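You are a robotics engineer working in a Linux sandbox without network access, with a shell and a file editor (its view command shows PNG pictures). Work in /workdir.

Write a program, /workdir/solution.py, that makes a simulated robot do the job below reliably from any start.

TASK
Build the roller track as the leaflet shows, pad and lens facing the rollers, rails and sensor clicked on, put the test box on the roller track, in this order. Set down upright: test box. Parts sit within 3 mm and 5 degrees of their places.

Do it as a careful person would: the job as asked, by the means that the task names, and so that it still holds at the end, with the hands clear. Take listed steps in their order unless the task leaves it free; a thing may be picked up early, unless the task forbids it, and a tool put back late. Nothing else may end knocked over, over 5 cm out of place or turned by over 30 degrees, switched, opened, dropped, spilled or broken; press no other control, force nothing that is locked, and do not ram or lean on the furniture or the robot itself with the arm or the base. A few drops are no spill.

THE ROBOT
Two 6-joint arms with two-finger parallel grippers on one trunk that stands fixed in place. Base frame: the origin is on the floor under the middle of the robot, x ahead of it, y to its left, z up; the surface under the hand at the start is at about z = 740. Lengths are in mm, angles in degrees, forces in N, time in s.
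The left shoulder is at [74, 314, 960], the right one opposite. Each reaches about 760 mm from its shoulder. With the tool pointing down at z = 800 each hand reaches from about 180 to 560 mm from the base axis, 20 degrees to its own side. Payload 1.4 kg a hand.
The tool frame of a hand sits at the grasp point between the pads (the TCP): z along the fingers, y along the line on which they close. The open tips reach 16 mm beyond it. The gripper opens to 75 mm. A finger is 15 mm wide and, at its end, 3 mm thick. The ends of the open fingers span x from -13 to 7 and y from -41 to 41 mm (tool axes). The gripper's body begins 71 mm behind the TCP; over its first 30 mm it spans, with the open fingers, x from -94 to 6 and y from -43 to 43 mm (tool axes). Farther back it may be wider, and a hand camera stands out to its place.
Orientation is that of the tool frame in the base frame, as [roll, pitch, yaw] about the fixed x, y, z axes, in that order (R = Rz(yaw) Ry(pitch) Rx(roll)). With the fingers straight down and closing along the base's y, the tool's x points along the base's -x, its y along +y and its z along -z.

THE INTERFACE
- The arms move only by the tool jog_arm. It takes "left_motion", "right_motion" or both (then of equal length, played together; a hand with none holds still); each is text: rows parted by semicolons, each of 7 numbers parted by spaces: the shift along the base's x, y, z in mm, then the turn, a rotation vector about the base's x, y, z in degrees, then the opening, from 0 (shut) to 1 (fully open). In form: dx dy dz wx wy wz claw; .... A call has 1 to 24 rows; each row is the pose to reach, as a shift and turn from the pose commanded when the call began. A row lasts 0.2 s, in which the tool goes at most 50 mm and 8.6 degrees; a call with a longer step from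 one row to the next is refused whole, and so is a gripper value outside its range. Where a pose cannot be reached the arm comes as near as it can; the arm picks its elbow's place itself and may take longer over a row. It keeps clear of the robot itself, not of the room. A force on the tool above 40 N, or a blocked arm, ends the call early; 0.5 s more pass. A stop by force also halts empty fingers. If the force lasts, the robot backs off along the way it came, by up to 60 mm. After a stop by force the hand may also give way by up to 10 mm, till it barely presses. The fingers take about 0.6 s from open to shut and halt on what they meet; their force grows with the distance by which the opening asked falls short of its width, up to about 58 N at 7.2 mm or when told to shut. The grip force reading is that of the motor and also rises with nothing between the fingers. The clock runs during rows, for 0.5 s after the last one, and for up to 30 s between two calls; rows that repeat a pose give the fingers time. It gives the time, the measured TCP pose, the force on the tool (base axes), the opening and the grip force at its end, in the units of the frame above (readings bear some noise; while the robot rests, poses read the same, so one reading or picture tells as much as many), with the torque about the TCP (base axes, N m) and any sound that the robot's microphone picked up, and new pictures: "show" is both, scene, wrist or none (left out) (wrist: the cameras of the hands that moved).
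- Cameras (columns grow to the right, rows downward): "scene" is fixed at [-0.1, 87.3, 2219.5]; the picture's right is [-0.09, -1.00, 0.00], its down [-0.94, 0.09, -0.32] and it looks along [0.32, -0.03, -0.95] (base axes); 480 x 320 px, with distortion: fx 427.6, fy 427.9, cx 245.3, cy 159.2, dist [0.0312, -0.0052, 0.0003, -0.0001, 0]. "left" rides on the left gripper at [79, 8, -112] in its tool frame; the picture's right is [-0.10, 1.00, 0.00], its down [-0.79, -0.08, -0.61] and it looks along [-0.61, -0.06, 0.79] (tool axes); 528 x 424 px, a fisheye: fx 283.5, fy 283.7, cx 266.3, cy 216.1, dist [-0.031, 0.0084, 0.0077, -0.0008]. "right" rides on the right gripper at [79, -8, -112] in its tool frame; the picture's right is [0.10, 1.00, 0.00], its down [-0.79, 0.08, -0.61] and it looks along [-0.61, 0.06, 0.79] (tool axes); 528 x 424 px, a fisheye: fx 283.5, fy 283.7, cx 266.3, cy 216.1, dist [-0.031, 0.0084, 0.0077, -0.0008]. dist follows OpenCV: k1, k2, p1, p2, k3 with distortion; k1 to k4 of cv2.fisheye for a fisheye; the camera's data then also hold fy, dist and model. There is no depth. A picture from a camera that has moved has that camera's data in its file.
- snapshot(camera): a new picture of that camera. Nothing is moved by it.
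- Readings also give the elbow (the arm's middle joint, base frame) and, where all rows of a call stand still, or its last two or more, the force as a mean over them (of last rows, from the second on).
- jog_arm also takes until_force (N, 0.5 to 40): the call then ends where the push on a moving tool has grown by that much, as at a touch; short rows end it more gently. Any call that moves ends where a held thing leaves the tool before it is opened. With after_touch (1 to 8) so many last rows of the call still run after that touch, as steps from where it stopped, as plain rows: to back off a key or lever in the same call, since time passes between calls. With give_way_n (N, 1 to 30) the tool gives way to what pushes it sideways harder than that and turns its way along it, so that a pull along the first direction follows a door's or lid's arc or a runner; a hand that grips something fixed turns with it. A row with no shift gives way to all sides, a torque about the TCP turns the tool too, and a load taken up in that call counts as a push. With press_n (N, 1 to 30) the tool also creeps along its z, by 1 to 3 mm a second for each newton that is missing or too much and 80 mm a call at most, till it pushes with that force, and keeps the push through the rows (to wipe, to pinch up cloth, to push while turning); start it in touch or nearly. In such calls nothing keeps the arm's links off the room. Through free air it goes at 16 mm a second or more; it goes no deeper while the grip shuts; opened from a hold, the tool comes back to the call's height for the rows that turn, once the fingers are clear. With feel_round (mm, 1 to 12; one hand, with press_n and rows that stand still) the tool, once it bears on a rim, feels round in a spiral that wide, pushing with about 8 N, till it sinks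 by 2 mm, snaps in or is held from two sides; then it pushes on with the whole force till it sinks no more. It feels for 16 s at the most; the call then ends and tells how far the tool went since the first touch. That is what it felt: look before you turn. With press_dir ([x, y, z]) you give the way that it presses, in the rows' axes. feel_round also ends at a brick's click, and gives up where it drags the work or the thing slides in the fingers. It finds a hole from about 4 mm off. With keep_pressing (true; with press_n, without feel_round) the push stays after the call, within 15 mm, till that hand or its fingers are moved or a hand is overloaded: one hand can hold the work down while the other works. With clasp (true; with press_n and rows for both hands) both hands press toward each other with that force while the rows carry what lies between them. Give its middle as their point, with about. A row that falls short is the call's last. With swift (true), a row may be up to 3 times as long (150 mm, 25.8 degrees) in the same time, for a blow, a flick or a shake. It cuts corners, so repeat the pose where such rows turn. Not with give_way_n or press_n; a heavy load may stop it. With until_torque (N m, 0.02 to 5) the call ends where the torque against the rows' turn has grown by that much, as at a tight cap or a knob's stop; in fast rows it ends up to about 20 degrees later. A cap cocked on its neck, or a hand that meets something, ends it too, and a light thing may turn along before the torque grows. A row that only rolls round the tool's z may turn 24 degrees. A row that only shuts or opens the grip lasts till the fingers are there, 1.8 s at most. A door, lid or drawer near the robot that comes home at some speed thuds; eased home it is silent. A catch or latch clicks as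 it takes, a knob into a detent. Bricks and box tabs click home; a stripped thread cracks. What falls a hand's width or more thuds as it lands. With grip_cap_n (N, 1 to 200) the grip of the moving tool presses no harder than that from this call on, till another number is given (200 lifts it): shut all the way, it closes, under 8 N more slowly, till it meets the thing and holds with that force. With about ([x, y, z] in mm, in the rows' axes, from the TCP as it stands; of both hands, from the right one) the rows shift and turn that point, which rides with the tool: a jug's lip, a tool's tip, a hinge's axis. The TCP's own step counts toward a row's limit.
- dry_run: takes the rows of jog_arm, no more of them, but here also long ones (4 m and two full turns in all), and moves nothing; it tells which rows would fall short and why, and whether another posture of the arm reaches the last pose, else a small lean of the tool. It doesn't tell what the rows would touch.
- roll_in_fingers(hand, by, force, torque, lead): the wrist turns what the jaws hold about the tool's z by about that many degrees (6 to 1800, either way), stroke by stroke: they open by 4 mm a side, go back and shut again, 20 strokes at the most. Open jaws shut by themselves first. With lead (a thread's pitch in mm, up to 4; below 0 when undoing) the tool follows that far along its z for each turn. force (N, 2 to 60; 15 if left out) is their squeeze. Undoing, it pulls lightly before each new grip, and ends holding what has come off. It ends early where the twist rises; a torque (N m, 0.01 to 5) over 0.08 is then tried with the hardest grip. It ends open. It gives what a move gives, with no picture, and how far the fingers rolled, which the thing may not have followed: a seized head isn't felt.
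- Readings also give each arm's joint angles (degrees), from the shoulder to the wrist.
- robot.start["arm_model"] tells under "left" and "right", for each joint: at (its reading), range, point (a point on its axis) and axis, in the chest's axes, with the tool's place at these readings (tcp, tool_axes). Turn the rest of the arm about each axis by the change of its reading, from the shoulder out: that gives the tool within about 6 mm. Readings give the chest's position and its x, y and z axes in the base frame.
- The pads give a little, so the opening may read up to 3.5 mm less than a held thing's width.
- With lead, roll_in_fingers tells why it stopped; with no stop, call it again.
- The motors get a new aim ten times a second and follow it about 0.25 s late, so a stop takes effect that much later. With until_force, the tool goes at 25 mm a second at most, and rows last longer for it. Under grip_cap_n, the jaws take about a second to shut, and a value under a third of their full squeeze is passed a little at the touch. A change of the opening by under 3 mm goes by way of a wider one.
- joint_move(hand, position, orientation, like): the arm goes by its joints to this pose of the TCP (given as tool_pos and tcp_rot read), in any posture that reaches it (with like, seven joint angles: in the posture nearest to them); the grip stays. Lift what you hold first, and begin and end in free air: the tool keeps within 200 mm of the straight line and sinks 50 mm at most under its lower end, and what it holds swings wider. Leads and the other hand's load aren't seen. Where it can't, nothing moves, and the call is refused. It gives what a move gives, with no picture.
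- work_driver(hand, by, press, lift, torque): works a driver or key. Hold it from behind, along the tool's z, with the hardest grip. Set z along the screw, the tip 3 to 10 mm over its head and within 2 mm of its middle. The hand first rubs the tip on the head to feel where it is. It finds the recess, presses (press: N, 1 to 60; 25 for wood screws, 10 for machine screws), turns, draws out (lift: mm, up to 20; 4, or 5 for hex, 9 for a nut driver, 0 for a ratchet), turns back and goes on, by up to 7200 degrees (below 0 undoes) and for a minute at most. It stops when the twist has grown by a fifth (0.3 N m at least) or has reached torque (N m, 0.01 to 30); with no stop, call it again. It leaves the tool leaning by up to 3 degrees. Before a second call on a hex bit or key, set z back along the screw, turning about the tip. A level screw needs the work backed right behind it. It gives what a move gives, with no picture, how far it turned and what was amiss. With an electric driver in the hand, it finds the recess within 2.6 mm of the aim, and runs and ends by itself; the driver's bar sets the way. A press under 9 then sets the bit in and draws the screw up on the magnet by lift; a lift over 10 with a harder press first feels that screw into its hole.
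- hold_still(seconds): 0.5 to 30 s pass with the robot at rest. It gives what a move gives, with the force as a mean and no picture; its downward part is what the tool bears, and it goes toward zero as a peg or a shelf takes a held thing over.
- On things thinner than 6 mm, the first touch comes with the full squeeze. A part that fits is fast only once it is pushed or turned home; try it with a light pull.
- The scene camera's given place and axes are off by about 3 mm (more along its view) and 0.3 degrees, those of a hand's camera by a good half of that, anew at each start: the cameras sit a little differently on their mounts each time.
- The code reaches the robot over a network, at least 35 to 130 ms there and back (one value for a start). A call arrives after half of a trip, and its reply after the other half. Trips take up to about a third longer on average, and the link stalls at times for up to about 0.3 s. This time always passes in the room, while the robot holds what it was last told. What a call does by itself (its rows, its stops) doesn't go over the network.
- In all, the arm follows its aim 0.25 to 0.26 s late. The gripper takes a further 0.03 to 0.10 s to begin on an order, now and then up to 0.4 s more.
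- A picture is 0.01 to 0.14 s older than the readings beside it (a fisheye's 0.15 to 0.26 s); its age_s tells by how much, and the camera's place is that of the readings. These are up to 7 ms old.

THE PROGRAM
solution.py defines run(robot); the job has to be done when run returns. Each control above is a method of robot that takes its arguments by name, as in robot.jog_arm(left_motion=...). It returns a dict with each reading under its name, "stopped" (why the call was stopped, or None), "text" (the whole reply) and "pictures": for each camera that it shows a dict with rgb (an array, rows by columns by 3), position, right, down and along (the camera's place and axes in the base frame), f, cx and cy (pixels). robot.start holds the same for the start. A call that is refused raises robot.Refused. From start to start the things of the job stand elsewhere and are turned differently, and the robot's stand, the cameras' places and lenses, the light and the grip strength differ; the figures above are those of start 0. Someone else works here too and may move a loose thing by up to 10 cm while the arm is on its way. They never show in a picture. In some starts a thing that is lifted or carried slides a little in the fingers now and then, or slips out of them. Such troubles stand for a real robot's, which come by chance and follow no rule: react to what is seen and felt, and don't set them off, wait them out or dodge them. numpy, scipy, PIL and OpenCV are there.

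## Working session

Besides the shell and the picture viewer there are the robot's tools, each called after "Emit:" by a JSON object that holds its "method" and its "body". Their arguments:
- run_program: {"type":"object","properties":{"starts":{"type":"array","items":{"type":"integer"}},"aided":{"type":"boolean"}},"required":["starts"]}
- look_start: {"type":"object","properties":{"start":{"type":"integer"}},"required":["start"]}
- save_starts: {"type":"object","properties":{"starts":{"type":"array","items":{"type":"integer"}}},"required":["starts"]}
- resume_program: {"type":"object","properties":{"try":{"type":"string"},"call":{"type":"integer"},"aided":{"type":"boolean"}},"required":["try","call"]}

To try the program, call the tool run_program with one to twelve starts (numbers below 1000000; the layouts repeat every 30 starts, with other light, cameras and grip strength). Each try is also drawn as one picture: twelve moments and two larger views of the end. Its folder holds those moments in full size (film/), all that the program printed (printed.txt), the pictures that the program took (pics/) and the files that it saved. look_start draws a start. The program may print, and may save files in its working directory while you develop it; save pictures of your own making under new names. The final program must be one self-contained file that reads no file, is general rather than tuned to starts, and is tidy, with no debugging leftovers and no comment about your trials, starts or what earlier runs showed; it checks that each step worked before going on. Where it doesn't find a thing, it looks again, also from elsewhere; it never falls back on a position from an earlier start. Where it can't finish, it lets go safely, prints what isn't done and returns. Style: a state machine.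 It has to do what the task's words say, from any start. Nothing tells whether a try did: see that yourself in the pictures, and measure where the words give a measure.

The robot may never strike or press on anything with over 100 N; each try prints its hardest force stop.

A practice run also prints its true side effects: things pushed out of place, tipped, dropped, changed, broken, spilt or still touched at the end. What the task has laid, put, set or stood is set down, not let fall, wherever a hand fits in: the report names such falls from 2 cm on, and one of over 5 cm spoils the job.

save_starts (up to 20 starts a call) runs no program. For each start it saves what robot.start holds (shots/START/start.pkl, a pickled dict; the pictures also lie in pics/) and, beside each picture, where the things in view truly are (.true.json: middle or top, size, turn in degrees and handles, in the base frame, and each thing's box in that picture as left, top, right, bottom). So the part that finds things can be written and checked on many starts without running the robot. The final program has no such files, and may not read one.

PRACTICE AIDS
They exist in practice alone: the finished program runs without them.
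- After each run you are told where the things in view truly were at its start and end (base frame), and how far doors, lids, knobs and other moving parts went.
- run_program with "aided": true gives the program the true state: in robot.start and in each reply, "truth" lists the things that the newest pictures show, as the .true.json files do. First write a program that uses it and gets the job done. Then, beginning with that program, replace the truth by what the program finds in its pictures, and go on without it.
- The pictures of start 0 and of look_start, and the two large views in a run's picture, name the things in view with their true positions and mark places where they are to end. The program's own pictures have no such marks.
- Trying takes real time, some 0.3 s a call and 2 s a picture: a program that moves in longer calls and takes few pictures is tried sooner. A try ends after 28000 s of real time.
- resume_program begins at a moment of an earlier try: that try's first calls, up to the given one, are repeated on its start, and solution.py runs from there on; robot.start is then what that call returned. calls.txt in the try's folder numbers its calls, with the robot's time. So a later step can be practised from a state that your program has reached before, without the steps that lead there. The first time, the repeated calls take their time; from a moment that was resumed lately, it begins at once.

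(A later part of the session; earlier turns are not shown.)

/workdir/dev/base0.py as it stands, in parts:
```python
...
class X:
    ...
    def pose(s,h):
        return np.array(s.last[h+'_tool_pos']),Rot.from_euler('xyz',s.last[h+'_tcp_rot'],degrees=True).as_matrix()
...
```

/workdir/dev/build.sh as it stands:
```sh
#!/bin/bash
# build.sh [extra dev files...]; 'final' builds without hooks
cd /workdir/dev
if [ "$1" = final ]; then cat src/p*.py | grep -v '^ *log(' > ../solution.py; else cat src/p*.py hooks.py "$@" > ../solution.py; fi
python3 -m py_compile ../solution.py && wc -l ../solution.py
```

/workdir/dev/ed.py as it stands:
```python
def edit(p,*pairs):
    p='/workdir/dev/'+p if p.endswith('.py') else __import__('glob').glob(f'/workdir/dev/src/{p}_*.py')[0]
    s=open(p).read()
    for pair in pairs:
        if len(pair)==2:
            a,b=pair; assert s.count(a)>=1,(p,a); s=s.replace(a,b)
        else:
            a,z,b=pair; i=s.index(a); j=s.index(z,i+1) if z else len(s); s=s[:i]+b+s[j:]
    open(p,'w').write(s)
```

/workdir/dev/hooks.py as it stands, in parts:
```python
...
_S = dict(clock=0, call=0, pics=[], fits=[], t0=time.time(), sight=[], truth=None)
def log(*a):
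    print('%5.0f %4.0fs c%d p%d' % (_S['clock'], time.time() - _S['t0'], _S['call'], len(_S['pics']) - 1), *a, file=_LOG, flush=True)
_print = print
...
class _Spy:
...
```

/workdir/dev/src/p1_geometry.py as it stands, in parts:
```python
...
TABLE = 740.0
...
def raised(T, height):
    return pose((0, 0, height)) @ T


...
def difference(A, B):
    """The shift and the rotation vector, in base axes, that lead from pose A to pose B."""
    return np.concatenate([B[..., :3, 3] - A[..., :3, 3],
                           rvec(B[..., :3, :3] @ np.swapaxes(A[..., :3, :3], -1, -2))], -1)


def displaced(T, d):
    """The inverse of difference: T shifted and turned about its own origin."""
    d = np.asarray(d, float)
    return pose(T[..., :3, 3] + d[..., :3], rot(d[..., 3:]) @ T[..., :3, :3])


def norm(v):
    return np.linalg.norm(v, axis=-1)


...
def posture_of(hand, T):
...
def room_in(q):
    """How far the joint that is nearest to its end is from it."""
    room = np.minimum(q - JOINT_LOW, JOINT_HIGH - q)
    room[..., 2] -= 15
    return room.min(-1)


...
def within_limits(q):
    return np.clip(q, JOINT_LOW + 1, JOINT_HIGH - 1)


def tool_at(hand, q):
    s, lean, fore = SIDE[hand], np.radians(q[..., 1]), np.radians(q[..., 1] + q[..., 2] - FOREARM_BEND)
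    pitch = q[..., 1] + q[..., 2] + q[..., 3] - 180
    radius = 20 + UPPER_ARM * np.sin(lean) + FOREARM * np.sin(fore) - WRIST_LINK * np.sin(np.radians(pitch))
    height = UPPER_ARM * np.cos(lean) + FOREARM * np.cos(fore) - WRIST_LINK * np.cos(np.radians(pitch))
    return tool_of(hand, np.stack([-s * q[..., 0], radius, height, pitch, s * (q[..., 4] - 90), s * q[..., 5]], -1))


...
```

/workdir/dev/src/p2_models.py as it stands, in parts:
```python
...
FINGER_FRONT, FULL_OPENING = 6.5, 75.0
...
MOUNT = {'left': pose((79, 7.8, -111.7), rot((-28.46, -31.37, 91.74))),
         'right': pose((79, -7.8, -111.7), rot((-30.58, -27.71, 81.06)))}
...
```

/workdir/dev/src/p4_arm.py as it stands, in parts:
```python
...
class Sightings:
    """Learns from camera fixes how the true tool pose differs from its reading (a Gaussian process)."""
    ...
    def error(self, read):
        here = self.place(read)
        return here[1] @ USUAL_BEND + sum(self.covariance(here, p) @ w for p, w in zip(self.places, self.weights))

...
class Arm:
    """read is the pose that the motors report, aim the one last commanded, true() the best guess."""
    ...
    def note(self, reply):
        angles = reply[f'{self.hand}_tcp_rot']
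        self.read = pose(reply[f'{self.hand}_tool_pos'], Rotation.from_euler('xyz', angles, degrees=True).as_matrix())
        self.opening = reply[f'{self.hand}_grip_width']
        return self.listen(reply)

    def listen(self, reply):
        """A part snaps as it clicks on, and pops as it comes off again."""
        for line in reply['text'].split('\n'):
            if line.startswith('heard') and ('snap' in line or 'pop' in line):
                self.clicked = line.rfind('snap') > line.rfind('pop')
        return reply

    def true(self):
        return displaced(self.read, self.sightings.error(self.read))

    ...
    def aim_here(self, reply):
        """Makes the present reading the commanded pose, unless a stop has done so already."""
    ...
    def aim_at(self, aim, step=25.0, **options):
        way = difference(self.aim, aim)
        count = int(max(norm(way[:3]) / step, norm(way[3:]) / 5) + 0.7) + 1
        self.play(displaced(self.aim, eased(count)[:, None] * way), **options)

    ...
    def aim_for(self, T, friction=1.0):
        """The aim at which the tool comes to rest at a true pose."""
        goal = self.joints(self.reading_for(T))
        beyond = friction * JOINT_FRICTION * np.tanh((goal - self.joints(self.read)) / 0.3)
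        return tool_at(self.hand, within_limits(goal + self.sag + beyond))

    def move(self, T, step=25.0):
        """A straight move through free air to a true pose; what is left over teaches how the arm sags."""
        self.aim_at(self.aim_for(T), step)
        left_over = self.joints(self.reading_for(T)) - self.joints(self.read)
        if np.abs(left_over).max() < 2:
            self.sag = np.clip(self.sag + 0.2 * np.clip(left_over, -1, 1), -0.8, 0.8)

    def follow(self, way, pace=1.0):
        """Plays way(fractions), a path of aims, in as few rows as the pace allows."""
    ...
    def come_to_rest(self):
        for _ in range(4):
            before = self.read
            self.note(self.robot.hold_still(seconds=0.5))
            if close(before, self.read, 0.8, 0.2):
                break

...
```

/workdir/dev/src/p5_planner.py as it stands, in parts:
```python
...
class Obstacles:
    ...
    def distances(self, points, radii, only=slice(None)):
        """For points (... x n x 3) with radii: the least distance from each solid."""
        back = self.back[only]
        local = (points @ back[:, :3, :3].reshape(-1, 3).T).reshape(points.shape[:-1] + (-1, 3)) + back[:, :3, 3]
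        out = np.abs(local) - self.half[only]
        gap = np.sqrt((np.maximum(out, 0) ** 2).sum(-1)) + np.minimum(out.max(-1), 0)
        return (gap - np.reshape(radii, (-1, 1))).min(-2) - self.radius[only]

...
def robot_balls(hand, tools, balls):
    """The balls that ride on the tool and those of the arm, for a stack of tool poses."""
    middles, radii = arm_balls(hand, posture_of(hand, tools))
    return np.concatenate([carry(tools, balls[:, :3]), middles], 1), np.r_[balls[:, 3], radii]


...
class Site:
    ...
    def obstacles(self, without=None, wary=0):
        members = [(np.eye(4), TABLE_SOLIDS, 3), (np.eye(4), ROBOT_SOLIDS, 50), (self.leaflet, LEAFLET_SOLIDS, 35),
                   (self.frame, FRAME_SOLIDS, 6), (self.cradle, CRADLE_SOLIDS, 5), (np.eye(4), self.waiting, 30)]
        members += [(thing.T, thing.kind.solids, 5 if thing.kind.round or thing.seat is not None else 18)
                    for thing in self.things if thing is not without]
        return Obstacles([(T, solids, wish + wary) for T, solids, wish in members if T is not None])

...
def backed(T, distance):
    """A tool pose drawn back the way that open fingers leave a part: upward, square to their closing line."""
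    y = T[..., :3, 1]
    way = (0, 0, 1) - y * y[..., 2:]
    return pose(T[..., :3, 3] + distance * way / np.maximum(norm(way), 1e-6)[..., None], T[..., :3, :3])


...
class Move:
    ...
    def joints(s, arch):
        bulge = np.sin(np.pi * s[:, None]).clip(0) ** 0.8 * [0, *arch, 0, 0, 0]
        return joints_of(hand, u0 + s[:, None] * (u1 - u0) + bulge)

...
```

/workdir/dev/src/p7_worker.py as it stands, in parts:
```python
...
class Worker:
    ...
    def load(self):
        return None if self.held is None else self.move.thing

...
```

```bash
cd /workdir/dev && cat > /tmp/e.py <<'EOF'
from ed import edit
edit('p4',
('''        self.opening = reply[f'{self.hand}_grip_width']
        return self.listen(reply)''',
'''        self.opening, self.angles = reply[f'{self.hand}_grip_width'], list(reply[f'{self.hand}_joint angles'])
        return self.listen(reply)'''),
('''    def aim_here(self, reply):
        """Makes the present reading the commanded pose, unless a stop has done so already."""
        here = self.read
        if 'the commanded pose is now the measured one' not in reply['text']:
            self.note(self.robot.joint_move(hand=self.hand, position=list(reply[f'{self.hand}_tool_pos']),
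                                            orientation=list(reply[f'{self.hand}_tcp_rot']),
                                            like=list(reply[f'{self.hand}_joint angles'])))
        self.aim = here
''',
'''    def aim_here(self):
        """Commands the pose at which the arm rests: after a stop, it is not known from where the next rows count."""
        self.come_to_rest()
        self.aim, turned = self.read, Rotation.from_matrix(self.read[:3, :3]).as_euler('xyz', degrees=True)
        with suppress(self.robot.Refused):
            self.note(self.robot.joint_move(hand=self.hand, position=self.aim[:3, 3].tolist(),
                                            orientation=turned.tolist(), like=self.angles))
'''),
('''                self.aim_here(reply)
''', '''                self.aim_here()
'''))
edit('p5',
('''def route(hand, start, end, balls, obstacles):
    """A path between two tool poses, as a function of the fraction: arched as much as it takes to stay clear."""
    u0, u1 = posture_of(hand, start), posture_of(hand, end)
''',
'''def route(hand, start, end, errors, balls, obstacles):
    """A path between two aims, as a function of the fraction: arched as much as it takes to stay clear.

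    errors tell how the true tool differs from the two aims. Away from the ends the soft arm swings, and gets more room.
    """
    u0, u1 = posture_of(hand, start), posture_of(hand, end)
    gone = np.linspace(0, norm((end - start)[:3, 3]), 25)[:, None]
'''),
('''        q = joints(np.linspace(0, 1, 25), arch)
        room = obstacles.distances(*robot_balls(hand, tool_at(hand, within_limits(q)), balls))
        wished = np.minimum(np.maximum(obstacles.wish + 10, 22), np.minimum(room[0], room[-1]) - 2)
        return min((room - wished).min(), room_in(q[1:-1]).min() - 1, 0)
''',
'''        q = joints(np.linspace(0, 1, len(gone)), arch)
        tools = displaced(tool_at(hand, within_limits(q)), np.linspace(*errors, len(gone)))
        room = obstacles.distances(*robot_balls(hand, tools, balls))
        needed = np.minimum(np.maximum(obstacles.wish + 10, 22), np.minimum(room[0], room[-1]) - 2)
        wished = np.minimum(np.minimum(room[0] + gone / 5, room[-1] + gone[::-1] / 5) - 2, SWING_ROOM)
        lack = np.maximum(wished - room, 0).max(0)
        return min((room - needed).min(), room_in(q[1:-1]).min() - 1, 0) - norm(lack) / 4
'''),
('''    arch = max(ratings, key=ratings.get)
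''',
'''    arch = max(ratings, key=lambda arch: ratings[arch] - norm(arch) / 80)
    log('   route', hand, int(gone[-1, 0]), np.array(arch), round(ratings[arch], 1), 'straight', round(ratings[0, 0], 1))
'''),
('''LOOK_HEIGHT = 75.0
''', '''LOOK_HEIGHT = 75.0
SWING_ROOM = 45.0
'''))
edit('p7',
('''        arm.follow(route(arm.hand, arm.aim, arm.aim_for(T), balls, self.site.obstacles(self.load())), pace)
''',
'''        end = arm.aim_for(T)
        errors = arm.sightings.error(arm.aim), difference(end, T)
        arm.follow(route(arm.hand, arm.aim, end, errors, balls, self.site.obstacles(self.load())), pace)
'''))
edit('p8',
('''            arm.move(raised(arm.true(), 45 * (arm.true()[2, 3] < TABLE + 170)), 8)
''',
'''            arm.move(raised(arm.true(), 45 * (arm.true()[2, 3] < TABLE + 170)), 8)
            arm.aim_here()
'''),
('''                arm.move(backed(arm.true(), 50 * (arm.true()[2, 3] < TABLE + 130)))
''',
'''                arm.move(backed(arm.true(), 50 * (arm.true()[2, 3] < TABLE + 130)))
                arm.aim_here()
'''))
EOF
PYTHONPATH=.:$PYTHONPATH python3 /tmp/e.py && grep -n "route(\|aim_here" src/* *.py | grep -v "^keep" | head -20; ./build.sh; cat lg.sh st.sh; grep -h "REPLY" ../runs/03[4-9]*/log.txt ../runs/04*/log.txt 2>/dev/null | grep -v "heard" | cut -c1-260 | sed 's/^ *[0-9]* *[0-9]*s c[0-9]* p[-0-9]* //' | sed 's/[0-9][0-9.]*/N/g' | sort | uniq -c | sort -rn | head
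```

```text
src/p4_arm.py:99:    def aim_here(self):
src/p4_arm.py:115:                self.aim_here()
src/p5_planner.py:555:def route(hand, start, end, errors, balls, obstacles):
src/p7_worker.py:38:        arm.follow(route(arm.hand, arm.aim, end, errors, balls, self.site.obstacles(self.load())), pace)
src/p8_job.py:422:            arm.aim_here()
src/p8_job.py:436:                arm.aim_here()
old_p7_job.py:39:        arm.follow(route(arm.hand, arm.aim, arm.reading_for(T), balls, obstacles), pace)
2615 ../solution.py
#!/bin/bash
# lg.sh RUN_START pattern before after [nth]
f=/workdir/runs/${1%_*}_start${1#*_}/log.txt
n=$(grep -n -- "$2" $f | sed -n "${5:-1}p" | cut -d: -f1)
sed -n "$((n-$3>0?n-$3:1)),$((n+$4))p" $f | sed -E 's/^ *([0-9]+) +[0-9]+s (c[0-9]+) /\1 \2 /; s/STATE //; s/; the commanded pose is now the measured one//g; s/REPLY (.*) \[.stopped.*/REPLY \1/' | tr -s ' ' | grep -vE "${X:-zzzz}" | cut -c1-${W:-170}
#!/bin/bash
# st.sh RUN_START : the story in short
grep -E "PRINT|DROP|STATE (approach|drag|offer|take_over)|  lie|righting|REPLY [a-z]|snap|pop|CRASH|Trace" /workdir/runs/${1%_*}_start${1#*_}/log.txt | sed -E 's/^ *([0-9]+) +([0-9]+)s c[0-9]+ /\2s /; s/STATE //; s/ tool \[.*//; s/REPLY (.*) \[.stopped.*/REPLY \1/; s/REPLY None .*heard/heard/' | tr -s ' ' | sed 's/\[ /[/g; s/ \]/]/g' | cut -c1-${W:-130} | grep -vE "${X:-zzzz}"
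      2 REPLY stopped in row N (right hand): the held thing left the tool; the commanded pose is now the measured one []
```

```bash
cd /workdir/dev && cat > resync.py <<'EOF'


def run(robot):
    _S['start'] = 312
    for_real = _Spy(robot)
    arm = Arm.__new__(Arm)
    arm.robot, arm.hand, arm.mount, arm.sightings, arm.sag, arm.clicked = for_real, 'right', MOUNT['right'], Sightings('right'), np.zeros(6), False
    arm.note(robot.start); arm.aim, arm.claw = arm.read, arm.opening / FULL_OPENING
    _print('start', arm.read[:3, 3])
    arm.aim_here()
    _print('after', arm.aim[:3, 3], difference(arm.aim, arm.read), _S['last']['stopped'])
    for d in ((0, 0, 80), (-60, -100, 0), (0, -100, 30)):
        arm.aim_at(pose(d) @ arm.aim); arm.come_to_rest()
        _print('moved', arm.aim[:3, 3], difference(arm.aim, arm.read))
EOF
./build.sh resync.py
```

```text
2629 ../solution.py
```

Emit:
{"method": "resume_program", "body": {"try": "044_start312", "call": 23}}

```text
start 312: the program crashed; ended at 57 s after 6 calls; force stops 0; side effects: none; picture: runs/047_start312/film.png
truly, at the start (base frame, mm): track roller middle [323.0, 171.0, 766.0], turned -180.0 degrees; track roller middle [365.0, 171.0, 766.0], turned -180.0 degrees; track roller middle [449.0, 171.0, 766.0], turned -180.0 degrees; track roller middle [491.0, 172.0, 766.0], turned -180.0 degrees; track roller middle [533.0, 172.0, 766.0], turned -180.0 degrees; brake roller middle [407.0, 171.0, 766.0], turned -180.0 degrees; track roller middle [575.0, 172.0, 766.0], turned -180.0 degrees; end stop middle [275.0, -497.0, 771.0], turned 144.0 degrees; guide rail middle [281.0, -69.0, 753.0], turned 73.0 degrees; guide rail middle [378.0, -387.0, 753.0], turned -177.0 degrees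; photo sensor middle [671.0, -290.0, 765.0], turned -42.0 degrees; test box middle [466.0, -516.0, 775.0], turned 20.0 degrees; roller track top [455.0, -141.0, 796.0], turned -90.0 degrees; roller cradle middle [449.0, 171.0, 754.0], turned -90.0 degrees
truly, at the end (base frame, mm): track roller middle [323.0, 171.0, 766.0], turned -180.0 degrees; track roller middle [365.0, 171.0, 766.0], turned -180.0 degrees; track roller middle [449.0, 171.0, 766.0], turned -180.0 degrees; track roller middle [491.0, 172.0, 766.0], turned -180.0 degrees; track roller middle [533.0, 172.0, 766.0], turned -180.0 degrees; brake roller middle [407.0, 171.0, 766.0], turned -180.0 degrees; track roller middle [575.0, 172.0, 766.0], turned -180.0 degrees; end stop middle [275.0, -497.0, 771.0], turned 144.0 degrees; guide rail middle [281.0, -69.0, 753.0], turned 73.0 degrees; guide rail middle [378.0, -387.0, 753.0], turned -177.0 degrees; photo sensor middle [671.0, -290.0, 765.0], turned -42.0 degrees; test box middle [469.0, -466.0, 775.0], turned 18.0 degrees; roller track top [455.0, -141.0, 796.0], turned -90.0 degrees; roller cradle middle [449.0, 171.0, 754.0], turned -90.0 degrees; leaflet middle [746.0, -27.0, 873.0], turned -83.0 degrees
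start [410.5 -27.1 848.3]
after [416.3 -20.9 847. ] [-1.1  0.9 -0.5 -0.1  0.   0.3] None
Traceback (most recent call last):
  File "solution.py", line 2628, in run
    arm.aim_at(pose(d) @ arm.aim); arm.come_to_rest()
    ~~~~~~~~~~^^^^^^^^^^^^^^^^^^^
  File "solution.py", line 821, in aim_at
    self.play(displaced(self.aim, eased(count)[:, None] * way), **options)
    ~~~~~~~~~^^^^^^^^^^^^^^^^^^^^^^^^^^^^^^^^^^^^^^^^^^^^^^^^^^^^^^^^^^^^^
  File "solution.py", line 816, in play
    raise Trouble(f'the {self.hand} arm stopped: {reply["stopped"] or "out of reach"}')
<run_path>.Trouble: the right arm stopped: out of reach
```

```bash
cd /workdir/dev && cat ../runs/047_start312/log.txt | cut -c1-500; sed -i 's/for d in ((0, 0, 80), (-60, -100, 0), (0, -100, 30)):/for d in ((0, -30, 30), (-60, -100, 0), (0, -100, 10)):/' resync.py && ./build.sh resync.py
```

```text
2629 ../solution.py
```

Emit:
{"method": "resume_program", "body": {"try": "044_start312", "call": 23}}

```text
start 312: the program ran to its end; ended at 62 s after 9 calls; force stops 0; side effects: none; picture: runs/048_start312/film.png
truly, at the start (base frame, mm): track roller middle [323.0, 171.0, 766.0], turned -180.0 degrees; track roller middle [365.0, 171.0, 766.0], turned -180.0 degrees; track roller middle [449.0, 171.0, 766.0], turned -180.0 degrees; track roller middle [491.0, 172.0, 766.0], turned -180.0 degrees; track roller middle [533.0, 172.0, 766.0], turned -180.0 degrees; brake roller middle [407.0, 171.0, 766.0], turned -180.0 degrees; track roller middle [575.0, 172.0, 766.0], turned -180.0 degrees; end stop middle [275.0, -497.0, 771.0], turned 144.0 degrees; guide rail middle [281.0, -69.0, 753.0], turned 73.0 degrees; guide rail middle [378.0, -387.0, 753.0], turned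 -177.0 degrees; photo sensor middle [671.0, -290.0, 765.0], turned -42.0 degrees; test box middle [466.0, -516.0, 775.0], turned 20.0 degrees; roller track top [455.0, -141.0, 796.0], turned -90.0 degrees; roller cradle middle [449.0, 171.0, 754.0], turned -90.0 degrees
truly, at the end (base frame, mm): track roller middle [323.0, 171.0, 766.0], turned -180.0 degrees; track roller middle [365.0, 171.0, 766.0], turned -180.0 degrees; track roller middle [449.0, 171.0, 766.0], turned -180.0 degrees; track roller middle [491.0, 172.0, 766.0], turned -180.0 degrees; track roller middle [533.0, 172.0, 766.0], turned -180.0 degrees; brake roller middle [407.0, 171.0, 766.0], turned -180.0 degrees; track roller middle [575.0, 172.0, 766.0], turned -180.0 degrees; end stop middle [275.0, -497.0, 771.0], turned 144.0 degrees; guide rail middle [281.0, -69.0, 753.0], turned 73.0 degrees; guide rail middle [378.0, -387.0, 753.0], turned -177.0 degrees; photo sensor middle [671.0, -290.0, 765.0], turned -42.0 degrees; test box middle [469.0, -466.0, 775.0], turned 18.0 degrees; leaflet middle [746.0, -27.0, 873.0], turned -83.0 degrees; roller cradle middle [449.0, 171.0, 754.0], turned -90.0 degrees
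start [410.5 -27.1 848.3]
after [416.3 -20.9 847. ] [-0.1 -0.2 -0.4 -0.1 -0.1  0.2] None
moved [416.3 -50.9 877. ] [-0.9  1.2 -3.  -0.2  0.2 -0. ]
moved [ 356.3 -150.9  877. ] [-1.   1.5 -1.8 -0.1  0.3  0. ]
moved [ 356.3 -250.9  887. ] [-0.3  1.2 -1.4 -0.1  0.2 -0. ]
```

```bash
cd /workdir/dev && cat ../runs/047_start312/log.txt | cut -c1-600; ls ../runs/047_start312 ../runs/048_start312; cat ../runs/047_start312/calls.txt | tail -8; ./build.sh
```

```text
../runs/047_start312:
calls.txt
film
film.png
log.txt
printed.txt
solution.py

../runs/048_start312:
calls.txt
film
film.png
log.txt
printed.txt
solution.py
22 45.3 s snapshot
23 50.2 s jog_arm
24 51.4 s hold_still
25 52.5 s hold_still
26 53.4 s joint_move
27 54.9 s jog_arm
28 56.0 s hold_still
29 56.9 s joint_move
2615 ../solution.py
```

Emit:
{"method": "run_program", "body": {"starts": [312,342,320,321,322,323,324,325,326,327,328,330]}}

```text
start 312: the program ran to its end; ended at 548 s after 380 calls; force stops 0; side effects: none; picture: runs/049_start312/film.png
truly, at the start (base frame, mm): track roller middle [323.0, 171.0, 766.0], turned -180.0 degrees; track roller middle [365.0, 171.0, 766.0], turned -180.0 degrees; track roller middle [449.0, 171.0, 766.0], turned -180.0 degrees; track roller middle [491.0, 172.0, 766.0], turned -180.0 degrees; track roller middle [533.0, 172.0, 766.0], turned -180.0 degrees; brake roller middle [407.0, 171.0, 766.0], turned -180.0 degrees; track roller middle [575.0, 172.0, 766.0], turned -180.0 degrees; end stop middle [275.0, -497.0, 771.0], turned 144.0 degrees; guide rail middle [281.0, -69.0, 753.0], turned 73.0 degrees; guide rail middle [378.0, -387.0, 753.0], turned -177.0 degrees; photo sensor middle [671.0, -290.0, 765.0], turned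 -42.0 degrees; test box middle [466.0, -516.0, 775.0], turned 20.0 degrees; roller track top [455.0, -141.0, 796.0], turned -90.0 degrees; roller cradle middle [449.0, 171.0, 754.0], turned -90.0 degrees
truly, at the end (base frame, mm): track roller middle [453.0, -267.0, 784.0], turned 90.0 degrees; track roller middle [453.0, -183.0, 784.0], turned 90.0 degrees; track roller middle [454.0, -141.0, 784.0], turned -90.0 degrees; track roller middle [453.0, -99.0, 784.0], turned -90.0 degrees; track roller middle [453.0, -57.0, 784.0], turned -90.0 degrees; brake roller middle [453.0, -225.0, 784.0], turned 90.0 degrees; track roller middle [454.0, -15.0, 784.0], turned -90.0 degrees; end stop middle [456.0, -300.0, 799.0], turned -90.0 degrees; guide rail middle [388.0, -141.0, 811.0], turned 90.0 degrees; guide rail middle [522.0, -141.0, 811.0], turned -90.0 degrees; photo sensor middle [555.0, -204.0, 823.0], turned -88.0 degrees; test box middle [455.0, -142.0, 831.0], turned 90.0 degrees; roller track top [455.0, -141.0, 796.0], turned -90.0 degrees
The track is built and the test box is on it.

start 342: the program ran to its end; ended at 598 s after 448 calls; force stops 0; side effects: none; picture: runs/049_start342/film.png
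truly, at the start (base frame, mm): track roller middle [323.0, 171.0, 766.0], turned -180.0 degrees; track roller middle [365.0, 171.0, 766.0], turned -180.0 degrees; track roller middle [449.0, 171.0, 766.0], turned -180.0 degrees; track roller middle [491.0, 172.0, 766.0], turned -180.0 degrees; track roller middle [533.0, 172.0, 766.0], turned -180.0 degrees; brake roller middle [407.0, 171.0, 766.0], turned -180.0 degrees; track roller middle [575.0, 172.0, 766.0], turned -180.0 degrees; end stop middle [275.0, -497.0, 771.0], turned 144.0 degrees; guide rail middle [281.0, -69.0, 753.0], turned 73.0 degrees; guide rail middle [378.0, -387.0, 753.0], turned -177.0 degrees; photo sensor middle [671.0, -290.0, 765.0], turned -42.0 degrees; test box middle [466.0, -516.0, 775.0], turned 20.0 degrees; roller track top [455.0, -141.0, 796.0], turned -90.0 degrees; roller cradle middle [449.0, 171.0, 754.0], turned -90.0 degrees
truly, at the end (base frame, mm): track roller middle [454.0, -267.0, 784.0], turned 90.0 degrees; track roller middle [453.0, -183.0, 784.0], turned 90.0 degrees; track roller middle [454.0, -141.0, 784.0], turned -90.0 degrees; track roller middle [454.0, -99.0, 784.0], turned -90.0 degrees; track roller middle [454.0, -57.0, 784.0], turned -90.0 degrees; brake roller middle [453.0, -226.0, 784.0], turned 90.0 degrees; track roller middle [456.0, -15.0, 784.0], turned -90.0 degrees; end stop middle [456.0, -301.0, 799.0], turned -90.0 degrees; guide rail middle [388.0, -141.0, 811.0], turned 90.0 degrees; guide rail middle [522.0, -141.0, 811.0], turned 90.0 degrees; photo sensor middle [555.0, -204.0, 823.0], turned -91.0 degrees; test box middle [456.0, -141.0, 831.0], turned 90.0 degrees; roller track top [455.0, -141.0, 796.0], turned -90.0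 degrees
The end stop is not in its place.
The end stop is not in its place.
The track is built and the test box is on it.

start 320: the program ran to its end; ended at 689 s after 504 calls; force stops 0; side effects: none; picture: runs/049_start320/film.png
truly, at the start (base frame, mm): track roller middle [298.0, 452.0, 766.0], turned 155.0 degrees; track roller middle [336.0, 434.0, 766.0], turned 155.0 degrees; track roller middle [412.0, 398.0, 766.0], turned 155.0 degrees; track roller middle [450.0, 381.0, 766.0], turned 155.0 degrees; track roller middle [489.0, 363.0, 766.0], turned 155.0 degrees; brake roller middle [374.0, 416.0, 766.0], turned 155.0 degrees; track roller middle [527.0, 345.0, 766.0], turned 155.0 degrees; end stop middle [445.0, -366.0, 771.0], turned 127.0 degrees; guide rail middle [227.0, 69.0, 753.0], turned 92.0 degrees; guide rail middle [290.0, 92.0, 753.0], turned -100.0 degrees; photo sensor middle [262.0, -323.0, 765.0], turned 90.0 degrees; test box middle [433.0, -242.0, 775.0], turned 170.0 degrees; roller track top [455.0, 59.0, 796.0], turned -90.0 degrees; roller cradle middle [412.0, 399.0, 754.0], turned -115.0 degrees
truly, at the end (base frame, mm): track roller middle [455.0, -67.0, 784.0], turned -90.0 degrees; track roller middle [455.0, 17.0, 784.0], turned 90.0 degrees; track roller middle [454.0, 59.0, 784.0], turned 90.0 degrees; track roller middle [454.0, 101.0, 784.0], turned 90.0 degrees; track roller middle [454.0, 143.0, 784.0], turned 90.0 degrees; brake roller middle [453.0, -25.0, 784.0], turned 90.0 degrees; track roller middle [454.0, 185.0, 784.0], turned 90.0 degrees; end stop middle [456.0, -101.0, 799.0], turned -90.0 degrees; guide rail middle [388.0, 59.0, 811.0], turned 90.0 degrees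; guide rail middle [522.0, 59.0, 811.0], turned -90.0 degrees; photo sensor middle [555.0, -4.0, 823.0], turned -90.0 degrees; test box middle [455.0, 60.0, 831.0], turned -90.0 degrees; roller cradle middle [412.0, 398.0, 754.0], turned -115.0 degrees
grasp: the right arm stopped: stopped in row 5 (right hand): the held thing left the tool; the commanded pose 
The test box is not in its place.
The track is built and the test box is on it.

start 321: the program ran to its end; ended at 550 s after 389 calls; force stops 0; side effects: none; picture: runs/049_start321/film.png
truly, at the start (base frame, mm): track roller middle [353.0, 476.0, 766.0], turned 157.0 degrees; track roller middle [392.0, 460.0, 766.0], turned 157.0 degrees; track roller middle [469.0, 427.0, 766.0], turned 157.0 degrees; track roller middle [508.0, 411.0, 766.0], turned 157.0 degrees; track roller middle [547.0, 395.0, 766.0], turned 157.0 degrees; brake roller middle [431.0, 444.0, 766.0], turned 157.0 degrees; track roller middle [586.0, 378.0, 766.0], turned 157.0 degrees; end stop middle [400.0, -301.0, 771.0], turned -171.0 degrees; guide rail middle [282.0, 136.0, 753.0], turned 95.0 degrees; guide rail middle [341.0, 103.0, 753.0], turned -86.0 degrees; photo sensor middle [501.0, 112.0, 765.0], turned 54.0 degrees; test box middle [576.0, -178.0, 775.0], turned 57.0 degrees; roller track top [505.0, 109.0, 796.0], turned -90.0 degrees; roller cradle middle [469.0, 428.0, 754.0], turned -113.0 degrees
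truly, at the end (base frame, mm): track roller middle [504.0, -17.0, 784.0], turned -90.0 degrees; track roller middle [505.0, 67.0, 784.0], turned 90.0 degrees; track roller middle [504.0, 109.0, 784.0], turned 90.0 degrees; track roller middle [504.0, 151.0, 784.0], turned 90.0 degrees; track roller middle [504.0, 193.0, 784.0], turned 90.0 degrees; brake roller middle [503.0, 25.0, 784.0], turned 90.0 degrees; track roller middle [504.0, 235.0, 784.0], turned 90.0 degrees; end stop middle [506.0, -50.0, 799.0], turned -90.0 degrees; guide rail middle [438.0, 109.0, 811.0], turned 90.0 degrees; guide rail middle [572.0, 109.0, 811.0], turned 90.0 degrees; photo sensor middle [605.0, 46.0, 823.0], turned -89.0 degrees; test box middle [505.0, 108.0, 831.0], turned 90.0 degrees; roller cradle middle [469.0, 427.0, 754.0], turned -113.0 degrees
The track is built and the test box is on it.

start 322: the program ran to its end; ended at 558 s after 398 calls; force stops 0; side effects: none; picture: runs/049_start322/film.png
truly, at the start (base frame, mm): track roller middle [289.0, 126.0, 766.0], turned -161.0 degrees; track roller middle [329.0, 139.0, 766.0], turned -161.0 degrees; track roller middle [408.0, 167.0, 766.0], turned -161.0 degrees; track roller middle [448.0, 181.0, 766.0], turned -161.0 degrees; track roller middle [488.0, 194.0, 766.0], turned -161.0 degrees; brake roller middle [369.0, 153.0, 766.0], turned -161.0 degrees; track roller middle [528.0, 208.0, 766.0], turned -161.0 degrees; end stop middle [312.0, -541.0, 771.0], turned 150.0 degrees; guide rail middle [250.0, -143.0, 753.0], turned -87.0 degrees; guide rail middle [329.0, -185.0, 753.0], turned -85.0 degrees; photo sensor middle [579.0, -163.0, 765.0], turned -131.0 degrees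; test box middle [429.0, -521.0, 775.0], turned 113.0 degrees; roller track top [455.0, -141.0, 796.0], turned -90.0 degrees; roller cradle middle [408.0, 167.0, 754.0], turned -71.0 degrees
truly, at the end (base frame, mm): track roller middle [454.0, -183.0, 784.0], turned 90.0 degrees; track roller middle [454.0, -267.0, 784.0], turned 90.0 degrees; track roller middle [453.0, -141.0, 784.0], turned -90.0 degrees; track roller middle [454.0, -99.0, 784.0], turned -90.0 degrees; track roller middle [455.0, -57.0, 784.0], turned -90.0 degrees; brake roller middle [453.0, -225.0, 784.0], turned 90.0 degrees; track roller middle [454.0, -15.0, 784.0], turned -90.0 degrees; end stop middle [456.0, -301.0, 799.0], turned -90.0 degrees; guide rail middle [388.0, -141.0, 811.0], turned -90.0 degrees; guide rail middle [522.0, -141.0, 811.0], turned -90.0 degrees; photo sensor middle [555.0, -204.0, 823.0], turned -90.0 degrees; test box middle [455.0, -142.0, 831.0], turned -90.0 degrees; roller track top [455.0, -141.0, 796.0], turned -90.0 degrees
The track is built and the test box is on it.

start 323: the program ran to its end; ended at 541 s after 388 calls; force stops 0; side effects: none; picture: runs/049_start323/film.png
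truly, at the start (base frame, mm): track roller middle [280.0, 279.0, 766.0], turned -175.0 degrees; track roller middle [322.0, 283.0, 766.0], turned -175.0 degrees; track roller middle [406.0, 291.0, 766.0], turned -175.0 degrees; track roller middle [447.0, 295.0, 766.0], turned -175.0 degrees; track roller middle [489.0, 298.0, 766.0], turned -175.0 degrees; brake roller middle [364.0, 287.0, 766.0], turned -175.0 degrees; track roller middle [531.0, 302.0, 766.0], turned -175.0 degrees; end stop middle [538.0, -367.0, 771.0], turned 26.0 degrees; guide rail middle [322.0, -147.0, 753.0], turned -71.0 degrees; guide rail middle [622.0, 62.0, 753.0], turned -87.0 degrees; photo sensor middle [253.0, -336.0, 765.0], turned -66.0 degrees; test box middle [374.0, -398.0, 775.0], turned 56.0 degrees; roller track top [455.0, -41.0, 796.0], turned -90.0 degrees; roller cradle middle [405.0, 291.0, 754.0], turned -85.0 degrees
truly, at the end (base frame, mm): track roller middle [454.0, 85.0, 784.0], turned -90.0 degrees; track roller middle [454.0, 42.0, 784.0], turned -90.0 degrees; track roller middle [454.0, 1.0, 784.0], turned -90.0 degrees; track roller middle [453.0, -167.0, 784.0], turned -90.0 degrees; track roller middle [454.0, -83.0, 784.0], turned -90.0 degrees; brake roller middle [453.0, -125.0, 784.0], turned -90.0 degrees; track roller middle [454.0, -42.0, 784.0], turned -90.0 degrees; end stop middle [457.0, -200.0, 799.0], turned -90.0 degrees; guide rail middle [522.0, -41.0, 811.0], turned -90.0 degrees; guide rail middle [388.0, -41.0, 811.0], turned -90.0 degrees; photo sensor middle [555.0, -104.0, 823.0], turned -90.0 degrees; test box middle [455.0, -42.0, 831.0], turned 90.0 degrees; roller track top [455.0, -41.0, 796.0], turned -90.0 degrees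; roller cradle middle [405.0, 291.0, 754.0], turned -85.0 degrees
The track is built and the test box is on it.

start 324: the program ran to its end; ended at 571 s after 402 calls; force stops 0; side effects: none; picture: runs/049_start324/film.png
truly, at the start (base frame, mm): track roller middle [205.0, 213.0, 766.0], turned 178.0 degrees; track roller middle [247.0, 212.0, 766.0], turned 178.0 degrees; track roller middle [331.0, 209.0, 766.0], turned 178.0 degrees; track roller middle [373.0, 208.0, 766.0], turned 178.0 degrees; track roller middle [415.0, 207.0, 766.0], turned 178.0 degrees; brake roller middle [289.0, 210.0, 766.0], turned 178.0 degrees; track roller middle [457.0, 206.0, 766.0], turned 178.0 degrees; end stop middle [476.0, -414.0, 771.0], turned 168.0 degrees; guide rail middle [378.0, 82.0, 753.0], turned -171.0 degrees; guide rail middle [266.0, -192.0, 753.0], turned -91.0 degrees; photo sensor middle [205.0, -204.0, 765.0], turned -105.0 degrees; test box middle [321.0, -418.0, 775.0], turned 92.0 degrees; roller track top [405.0, -91.0, 796.0], turned -90.0 degrees; roller cradle middle [330.0, 209.0, 754.0], turned -92.0 degrees; leaflet middle [696.0, -161.0, 873.0], turned -86.0 degrees
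truly, at the end (base frame, mm): track roller middle [405.0, 35.0, 784.0], turned 90.0 degrees; track roller middle [404.0, -7.0, 784.0], turned -90.0 degrees; track roller middle [403.0, -217.0, 784.0], turned -90.0 degrees; track roller middle [404.0, -49.0, 784.0], turned -90.0 degrees; track roller middle [406.0, -133.0, 784.0], turned -90.0 degrees; brake roller middle [403.0, -175.0, 784.0], turned -90.0 degrees; track roller middle [404.0, -91.0, 784.0], turned -90.0 degrees; end stop middle [406.0, -250.0, 799.0], turned -90.0 degrees; guide rail middle [338.0, -91.0, 811.0], turned 90.0 degrees; guide rail middle [472.0, -91.0, 811.0], turned -90.0 degrees; photo sensor middle [505.0, -154.0, 823.0], turned -90.0 degrees; test box middle [406.0, -91.0, 831.0], turned -90.0 degrees; roller track top [405.0, -91.0, 796.0], turned -90.0 degrees; roller cradle middle [331.0, 209.0, 754.0], turned -92.0 degrees
The track is built and the test box is on it.

start 325: the program ran to its end; ended at 608 s after 429 calls; force stops 0; side effects: none; picture: runs/049_start325/film.png
truly, at the start (base frame, mm): track roller middle [422.0, 359.0, 766.0], turned -158.0 degrees; track roller middle [461.0, 375.0, 766.0], turned -158.0 degrees; track roller middle [539.0, 406.0, 766.0], turned -158.0 degrees; track roller middle [578.0, 421.0, 766.0], turned -158.0 degrees; track roller middle [617.0, 437.0, 766.0], turned -158.0 degrees; brake roller middle [500.0, 390.0, 766.0], turned -158.0 degrees; track roller middle [656.0, 452.0, 766.0], turned -158.0 degrees; end stop middle [530.0, -223.0, 771.0], turned -98.0 degrees; guide rail middle [284.0, 45.0, 753.0], turned -89.0 degrees; guide rail middle [347.0, 103.0, 753.0], turned -101.0 degrees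; photo sensor middle [531.0, -8.0, 765.0], turned -152.0 degrees; test box middle [418.0, -356.0, 775.0], turned -26.0 degrees; roller track top [505.0, 59.0, 796.0], turned -90.0 degrees; roller cradle middle [538.0, 405.0, 754.0], turned -68.0 degrees
truly, at the end (base frame, mm): track roller middle [503.0, -67.0, 784.0], turned -90.0 degrees; track roller middle [503.0, 17.0, 784.0], turned -90.0 degrees; track roller middle [504.0, 58.0, 784.0], turned -90.0 degrees; track roller middle [504.0, 101.0, 784.0], turned -90.0 degrees; track roller middle [503.0, 143.0, 784.0], turned 90.0 degrees; brake roller middle [503.0, -25.0, 784.0], turned -90.0 degrees; track roller middle [504.0, 185.0, 784.0], turned 90.0 degrees; end stop middle [505.0, -100.0, 799.0], turned -90.0 degrees; guide rail middle [438.0, 59.0, 811.0], turned -90.0 degrees; guide rail middle [572.0, 59.0, 811.0], turned -90.0 degrees; photo sensor middle [605.0, -4.0, 823.0], turned -90.0 degrees; test box middle [506.0, 59.0, 831.0], turned 90.0 degrees
The track is built and the test box is on it.

start 326: the program ran to its end; ended at 548 s after 414 calls; force stops 0; side effects: none; picture: runs/049_start326/film.png
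truly, at the start (base frame, mm): track roller middle [316.0, 236.0, 766.0], turned 178.0 degrees; track roller middle [358.0, 235.0, 766.0], turned 178.0 degrees; track roller middle [442.0, 232.0, 766.0], turned 178.0 degrees; track roller middle [484.0, 231.0, 766.0], turned 178.0 degrees; track roller middle [526.0, 230.0, 766.0], turned 178.0 degrees; brake roller middle [400.0, 233.0, 766.0], turned 178.0 degrees; track roller middle [568.0, 228.0, 766.0], turned 178.0 degrees; end stop middle [469.0, -364.0, 771.0], turned -158.0 degrees; guide rail middle [276.0, -112.0, 753.0], turned -89.0 degrees; guide rail middle [339.0, -90.0, 753.0], turned -89.0 degrees; photo sensor middle [410.0, -221.0, 765.0], turned -44.0 degrees; test box middle [245.0, -376.0, 775.0], turned -91.0 degrees; roller track top [455.0, -41.0, 796.0], turned -90.0 degrees; roller cradle middle [441.0, 232.0, 754.0], turned -92.0 degrees
truly, at the end (base frame, mm): track roller middle [453.0, 43.0, 784.0], turned -90.0 degrees; track roller middle [453.0, -167.0, 784.0], turned -90.0 degrees; track roller middle [454.0, -83.0, 784.0], turned -90.0 degrees; track roller middle [454.0, -41.0, 784.0], turned -90.0 degrees; track roller middle [454.0, 1.0, 784.0], turned -90.0 degrees; brake roller middle [453.0, -125.0, 784.0], turned -90.0 degrees; track roller middle [454.0, 85.0, 784.0], turned 90.0 degrees; end stop middle [456.0, -200.0, 799.0], turned -90.0 degrees; guide rail middle [522.0, -41.0, 811.0], turned -90.0 degrees; guide rail middle [388.0, -41.0, 811.0], turned -90.0 degrees; photo sensor middle [555.0, -104.0, 823.0], turned -90.0 degrees; test box middle [456.0, -42.0, 831.0], turned 90.0 degrees; roller track top [455.0, -41.0, 796.0], turned -90.0 degrees
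The track is built and the test box is on it.

start 327: the program ran to its end; ended at 544 s after 411 calls; force stops 0; side effects: none; picture: runs/049_start327/film.png
truly, at the start (base frame, mm): track roller middle [349.0, 332.0, 766.0], turned 152.0 degrees; track roller middle [387.0, 313.0, 766.0], turned 152.0 degrees; track roller middle [461.0, 274.0, 766.0], turned 152.0 degrees; track roller middle [498.0, 254.0, 766.0], turned 152.0 degrees; track roller middle [536.0, 235.0, 766.0], turned 152.0 degrees; brake roller middle [424.0, 293.0, 766.0], turned 152.0 degrees; track roller middle [573.0, 215.0, 766.0], turned 152.0 degrees; end stop middle [360.0, -401.0, 771.0], turned 159.0 degrees; guide rail middle [268.0, -74.0, 753.0], turned -94.0 degrees; guide rail middle [318.0, -68.0, 753.0], turned -93.0 degrees; photo sensor middle [367.0, -265.0, 765.0], turned 108.0 degrees; test box middle [507.0, -331.0, 775.0], turned 150.0 degrees; roller track top [455.0, -41.0, 796.0], turned -90.0 degrees; roller cradle middle [460.0, 274.0, 754.0], turned -118.0 degrees
truly, at the end (base frame, mm): track roller middle [454.0, -83.0, 784.0], turned -90.0 degrees; track roller middle [454.0, -167.0, 784.0], turned -90.0 degrees; track roller middle [456.0, -41.0, 784.0], turned 90.0 degrees; track roller middle [454.0, 1.0, 784.0], turned -90.0 degrees; track roller middle [455.0, 43.0, 784.0], turned 90.0 degrees; brake roller middle [453.0, -125.0, 784.0], turned 90.0 degrees; track roller middle [455.0, 85.0, 784.0], turned 90.0 degrees; end stop middle [454.0, -200.0, 799.0], turned -90.0 degrees; guide rail middle [388.0, -41.0, 811.0], turned -90.0 degrees; guide rail middle [522.0, -41.0, 811.0], turned -90.0 degrees; photo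 sensor middle [555.0, -104.0, 823.0], turned -90.0 degrees; test box middle [454.0, -41.0, 831.0], turned -90.0 degrees; roller track top [455.0, -41.0, 796.0], turned -90.0 degrees
The test box is not in its place.
The track is built and the test box is on it.

start 328: the program ran to its end; ended at 605 s after 455 calls; force stops 0; side effects: none; picture: runs/049_start328/film.png
truly, at the start (base frame, mm): track roller middle [327.0, 342.0, 766.0], turned -160.0 degrees; track roller middle [366.0, 356.0, 766.0], turned -160.0 degrees; track roller middle [445.0, 384.0, 766.0], turned -160.0 degrees; track roller middle [485.0, 398.0, 766.0], turned -160.0 degrees; track roller middle [524.0, 412.0, 766.0], turned -160.0 degrees; brake roller middle [406.0, 370.0, 766.0], turned -160.0 degrees; track roller middle [564.0, 426.0, 766.0], turned -160.0 degrees; end stop middle [352.0, -330.0, 771.0], turned 109.0 degrees; guide rail middle [274.0, 46.0, 753.0], turned 86.0 degrees; guide rail middle [480.0, -216.0, 753.0], turned -12.0 degrees; photo sensor middle [448.0, 114.0, 765.0], turned 170.0 degrees; test box middle [570.0, -329.0, 775.0], turned 4.0 degrees; roller track top [455.0, 59.0, 796.0], turned -90.0 degrees; roller cradle middle [445.0, 384.0, 754.0], turned -70.0 degrees
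truly, at the end (base frame, mm): track roller middle [453.0, -67.0, 784.0], turned -90.0 degrees; track roller middle [454.0, 17.0, 784.0], turned -90.0 degrees; track roller middle [454.0, 58.0, 784.0], turned -90.0 degrees; track roller middle [454.0, 101.0, 784.0], turned -90.0 degrees; track roller middle [454.0, 143.0, 784.0], turned -90.0 degrees; brake roller middle [453.0, -25.0, 784.0], turned -90.0 degrees; track roller middle [455.0, 185.0, 784.0], turned -90.0 degrees; end stop middle [454.0, -100.0, 799.0], turned -90.0 degrees; guide rail middle [522.0, 59.0, 811.0], turned 90.0 degrees; guide rail middle [388.0, 59.0, 811.0], turned 90.0 degrees; photo sensor middle [555.0, -4.0, 823.0], turned -90.0 degrees; test box middle [455.0, 58.0, 831.0], turned 90.0 degrees; roller cradle middle [445.0, 384.0, 754.0], turned -70.0 degrees
The track is built and the test box is on it.

start 330: the program ran to its end; ended at 655 s after 509 calls; force stops 0; side effects: none; picture: runs/049_start330/film.png
truly, at the start (base frame, mm): track roller middle [408.0, 396.0, 766.0], turned 180.0 degrees; track roller middle [450.0, 396.0, 766.0], turned 180.0 degrees; track roller middle [534.0, 396.0, 766.0], turned 180.0 degrees; track roller middle [576.0, 396.0, 766.0], turned 180.0 degrees; track roller middle [618.0, 396.0, 766.0], turned 180.0 degrees; brake roller middle [492.0, 396.0, 766.0], turned 180.0 degrees; track roller middle [660.0, 396.0, 766.0], turned 180.0 degrees; end stop middle [537.0, -377.0, 771.0], turned -88.0 degrees; guide rail middle [301.0, -61.0, 753.0], turned -100.0 degrees; guide rail middle [378.0, -21.0, 753.0], turned -85.0 degrees; photo sensor middle [531.0, -167.0, 765.0], turned -114.0 degrees; test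 box middle [373.0, -326.0, 775.0], turned -161.0 degrees; roller track top [505.0, 59.0, 796.0], turned -90.0 degrees; roller cradle middle [533.0, 396.0, 754.0], turned -90.0 degrees
truly, at the end (base frame, mm): track roller middle [503.0, -67.0, 784.0], turned -90.0 degrees; track roller middle [504.0, 17.0, 784.0], turned 90.0 degrees; track roller middle [504.0, 59.0, 784.0], turned 90.0 degrees; track roller middle [505.0, 101.0, 784.0], turned -90.0 degrees; track roller middle [504.0, 143.0, 784.0], turned 90.0 degrees; brake roller middle [503.0, -25.0, 784.0], turned 90.0 degrees; track roller middle [503.0, 185.0, 784.0], turned -90.0 degrees; end stop middle [506.0, -100.0, 799.0], turned -90.0 degrees; guide rail middle [438.0, 59.0, 811.0], turned -90.0 degrees; guide rail middle [572.0, 59.0, 811.0], turned -90.0 degrees; photo sensor middle [605.0, -4.0, 823.0], turned -89.0 degrees; test box middle [504.0, 58.0, 831.0], turned -89.0 degrees
find_post: the sensor does not find its post
The track is built and the test box is on it.
```

```bash
cd /workdir/dev && ./build.sh final && cp ../solution.py keep/solution_049.py && rm -rf keep/src_049 && cp -r src keep/src_049; python3 lint.py 2>&1 | tail -5; awk 'length>120' ../solution.py | head
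grep -h " route " ../runs/049_start*/log.txt | sed -E 's/.*route (left|right) [0-9]+ //' | sed -E 's/\] .*//' | sort | uniq -c | sort -rn
echo; grep " route " ../runs/049_start*/log.txt | sed -E 's/.*start([0-9]+).log.txt:.* (c[0-9]+) .*route/\1 \2/' | awk '{print $(NF-2), $0}' | sort -n | head -14
echo; grep -h "REPLY [a-z]\|short" ../runs/049_start*/log.txt | cut -c1-200
```

```text
2531 ../solution.py
unused local pattern_scores spectrum
undefined set()
    229 [0. 0.
    100 [ 0. 25.
     57 [ 0. 55.
     40 [  0. 100.
     11 [-50. 100.
      9 [-50.  55.
      2 [40. 55.
      2 [40. 25.
      2 [-50. 160.
      1 [-50.   0.
      1 [ 40. 100.

-4.6 321 c229 left 235 [ 0. 55.] -4.6 straight -58.7
-1.4 324 c266 left 226 [  0. 100.] -1.4 straight -58.5
-1.2 330 c310 right 285 [ 0. 55.] -1.2 straight -13.6
-0.6 325 c342 left 294 [  0. 100.] -0.6 straight -68.5
-0.5 320 c197 left 454 [ 0. 55.] -0.5 straight -29.0
-0.5 321 c347 right 291 [-50. 160.] -0.5 straight -67.9
-0.5 324 c30 left 439 [ 0. 55.] -0.5 straight -41.5
-0.4 326 c137 left 243 [-50. 100.] -0.4 straight -23.6
-0.3 312 c147 left 244 [ 0. 25.] -0.3 straight -10.7
-0.3 320 c15 right 143 [0. 0.] -0.3 straight -0.3
-0.3 321 c205 left 432 [ 0. 55.] -0.3 straight -27.8
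-0.3 322 c157 left 257 [ 0. 25.] -0.3 straight -10.3
-0.3 323 c13 right 223 [ 0. 25.] -0.3 straight -4.1
-0.3 327 c201 left 389 [ 0. 55.] -0.3 straight -33.9

  523 1044s c405 p100 REPLY stopped in row 5 (right hand): the held thing left the tool; the commanded pose is now the measured one []
```

```bash
cd /workdir/dev && X="fit n" ./lg.sh 049_330 "does not find its post" 75 40 | cut -c1-130 | tail -70
```

```text
517 c392 p99 colour orange 0.87 83
517 c392 p99 feet [-1. -0.3 14.6] turn [0.6 0.2 0.1]
519 c395 p100 colour orange 0.91 96
519 c395 p100 feet [-2.3 0.2 18.2] turn [-0.5 0.3 0.2]
523 c399 p101 colour orange 0.95 85
523 c399 p101 feet [-1.1 0.4 15.2] turn [0.7 0.1 0.1]
526 c402 p102 colour orange 0.88 61
526 c402 p102 feet [-0.5 1.4 10.1] turn [ 1.1 0.2 -0. ]
531 c406 p103 colour orange 0.93 103
531 c406 p103 feet [-3.2 4.5 20.9] turn [1.6 0.4 0.2]
533 c409 p104 colour orange 0.89 91
533 c409 p104 feet [-0.4 2.3 16. ] turn [-1. 0.1 -0.2]
536 c412 p105 colour orange 0.82 77
536 c412 p105 feet [-2.6 9.2 10.7] turn [ 1.4 0.9 -0.2]
541 c417 p106 colour orange 0.87 70
541 c417 p106 feet [ 1.5 -3.6 12.5] turn [-0.2 -0.1 0. ]
545 c421 p107 colour orange 0.92 100
545 c421 p107 feet [-0.9 -2. 19.8] turn [-0.8 0.2 0. ]
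547 c424 p108 colour orange 0.88 77
547 c424 p108 feet [-1. -2.4 14. ] turn [ 0.8 -0. 0.1]
552 c428 p109 colour orange 0.85 60
552 c428 p109 feet [-2.8 0.2 10.7] turn [ 1.4 0.3 -0. ]
556 c432 p110 colour orange 0.91 103
556 c432 p110 feet [-3.1 0.6 20.1] turn [0.3 0.3 0.1]
559 c435 p111 colour orange 0.94 103
559 c435 p111 feet [-2.3 1.1 19.8] turn [ 0.3 0.3 -0. ]
561 c438 p112 colour orange 0.96 82
561 c438 p112 feet [ 0.1 -1.6 15.5] turn [-0.3 -0.1 0. ]
564 c441 p113 colour orange 0.96 88
564 c441 p113 feet [-0.7 -0.1 16.4] turn [0. 0.1 0. ]
564 c441 p113 PRINT find_post: the sensor does not find its post
564 c441 p113 recover
568 c444 p113 bring
568 c444 p113 route right 13 [0. 0.] 0.0 straight 0.0
570 c447 p114 colour orange 0.96 103
570 c447 p114 feet [-0.5 1.2 49.6] turn [-0.1 -0.2 -0.7]
570 c447 p114 align
574 c450 p115 colour orange 0.95 84
574 c450 p115 feet [ 0. -1. 16.4] turn [0.1 0.1 0.3]
576 c453 p116 colour orange 0.95 82
576 c453 p116 feet [ 0.1 -0.9 15.8] turn [0.2 0.1 0.1]
576 c453 p116 find_post
579 c456 p117 colour orange 0.42 35
579 c456 p117 feet [0. 1. 1.] turn [1. 0. 0.1]
579 c456 p117 click_home
582 c457 p117 REPLY None ['heard: snap']
582 c457 p117 release
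586 c460 p117 verify
587 c462 p118 colour orange 0.95 126
587 c462 p118 judge
587 c462 p118 seated [ 0.5 -1.8 0.8 -0.8 -0.6 0.2]
587 c462 p118 choose
587 c462 p118 approach test box right seat [ 374.6 -324.6 775. ] [507.6 58.4 831. ] tool [ 0.7 0.2 -0.7] [ 0. 0.7 -0.7] grasp [ 0.
587 c462 p118 route right 402 [ 0. 25.] 0.0 straight -0.7
593 c465 p119 colour 0.45 [ 0. -7.] -2
```

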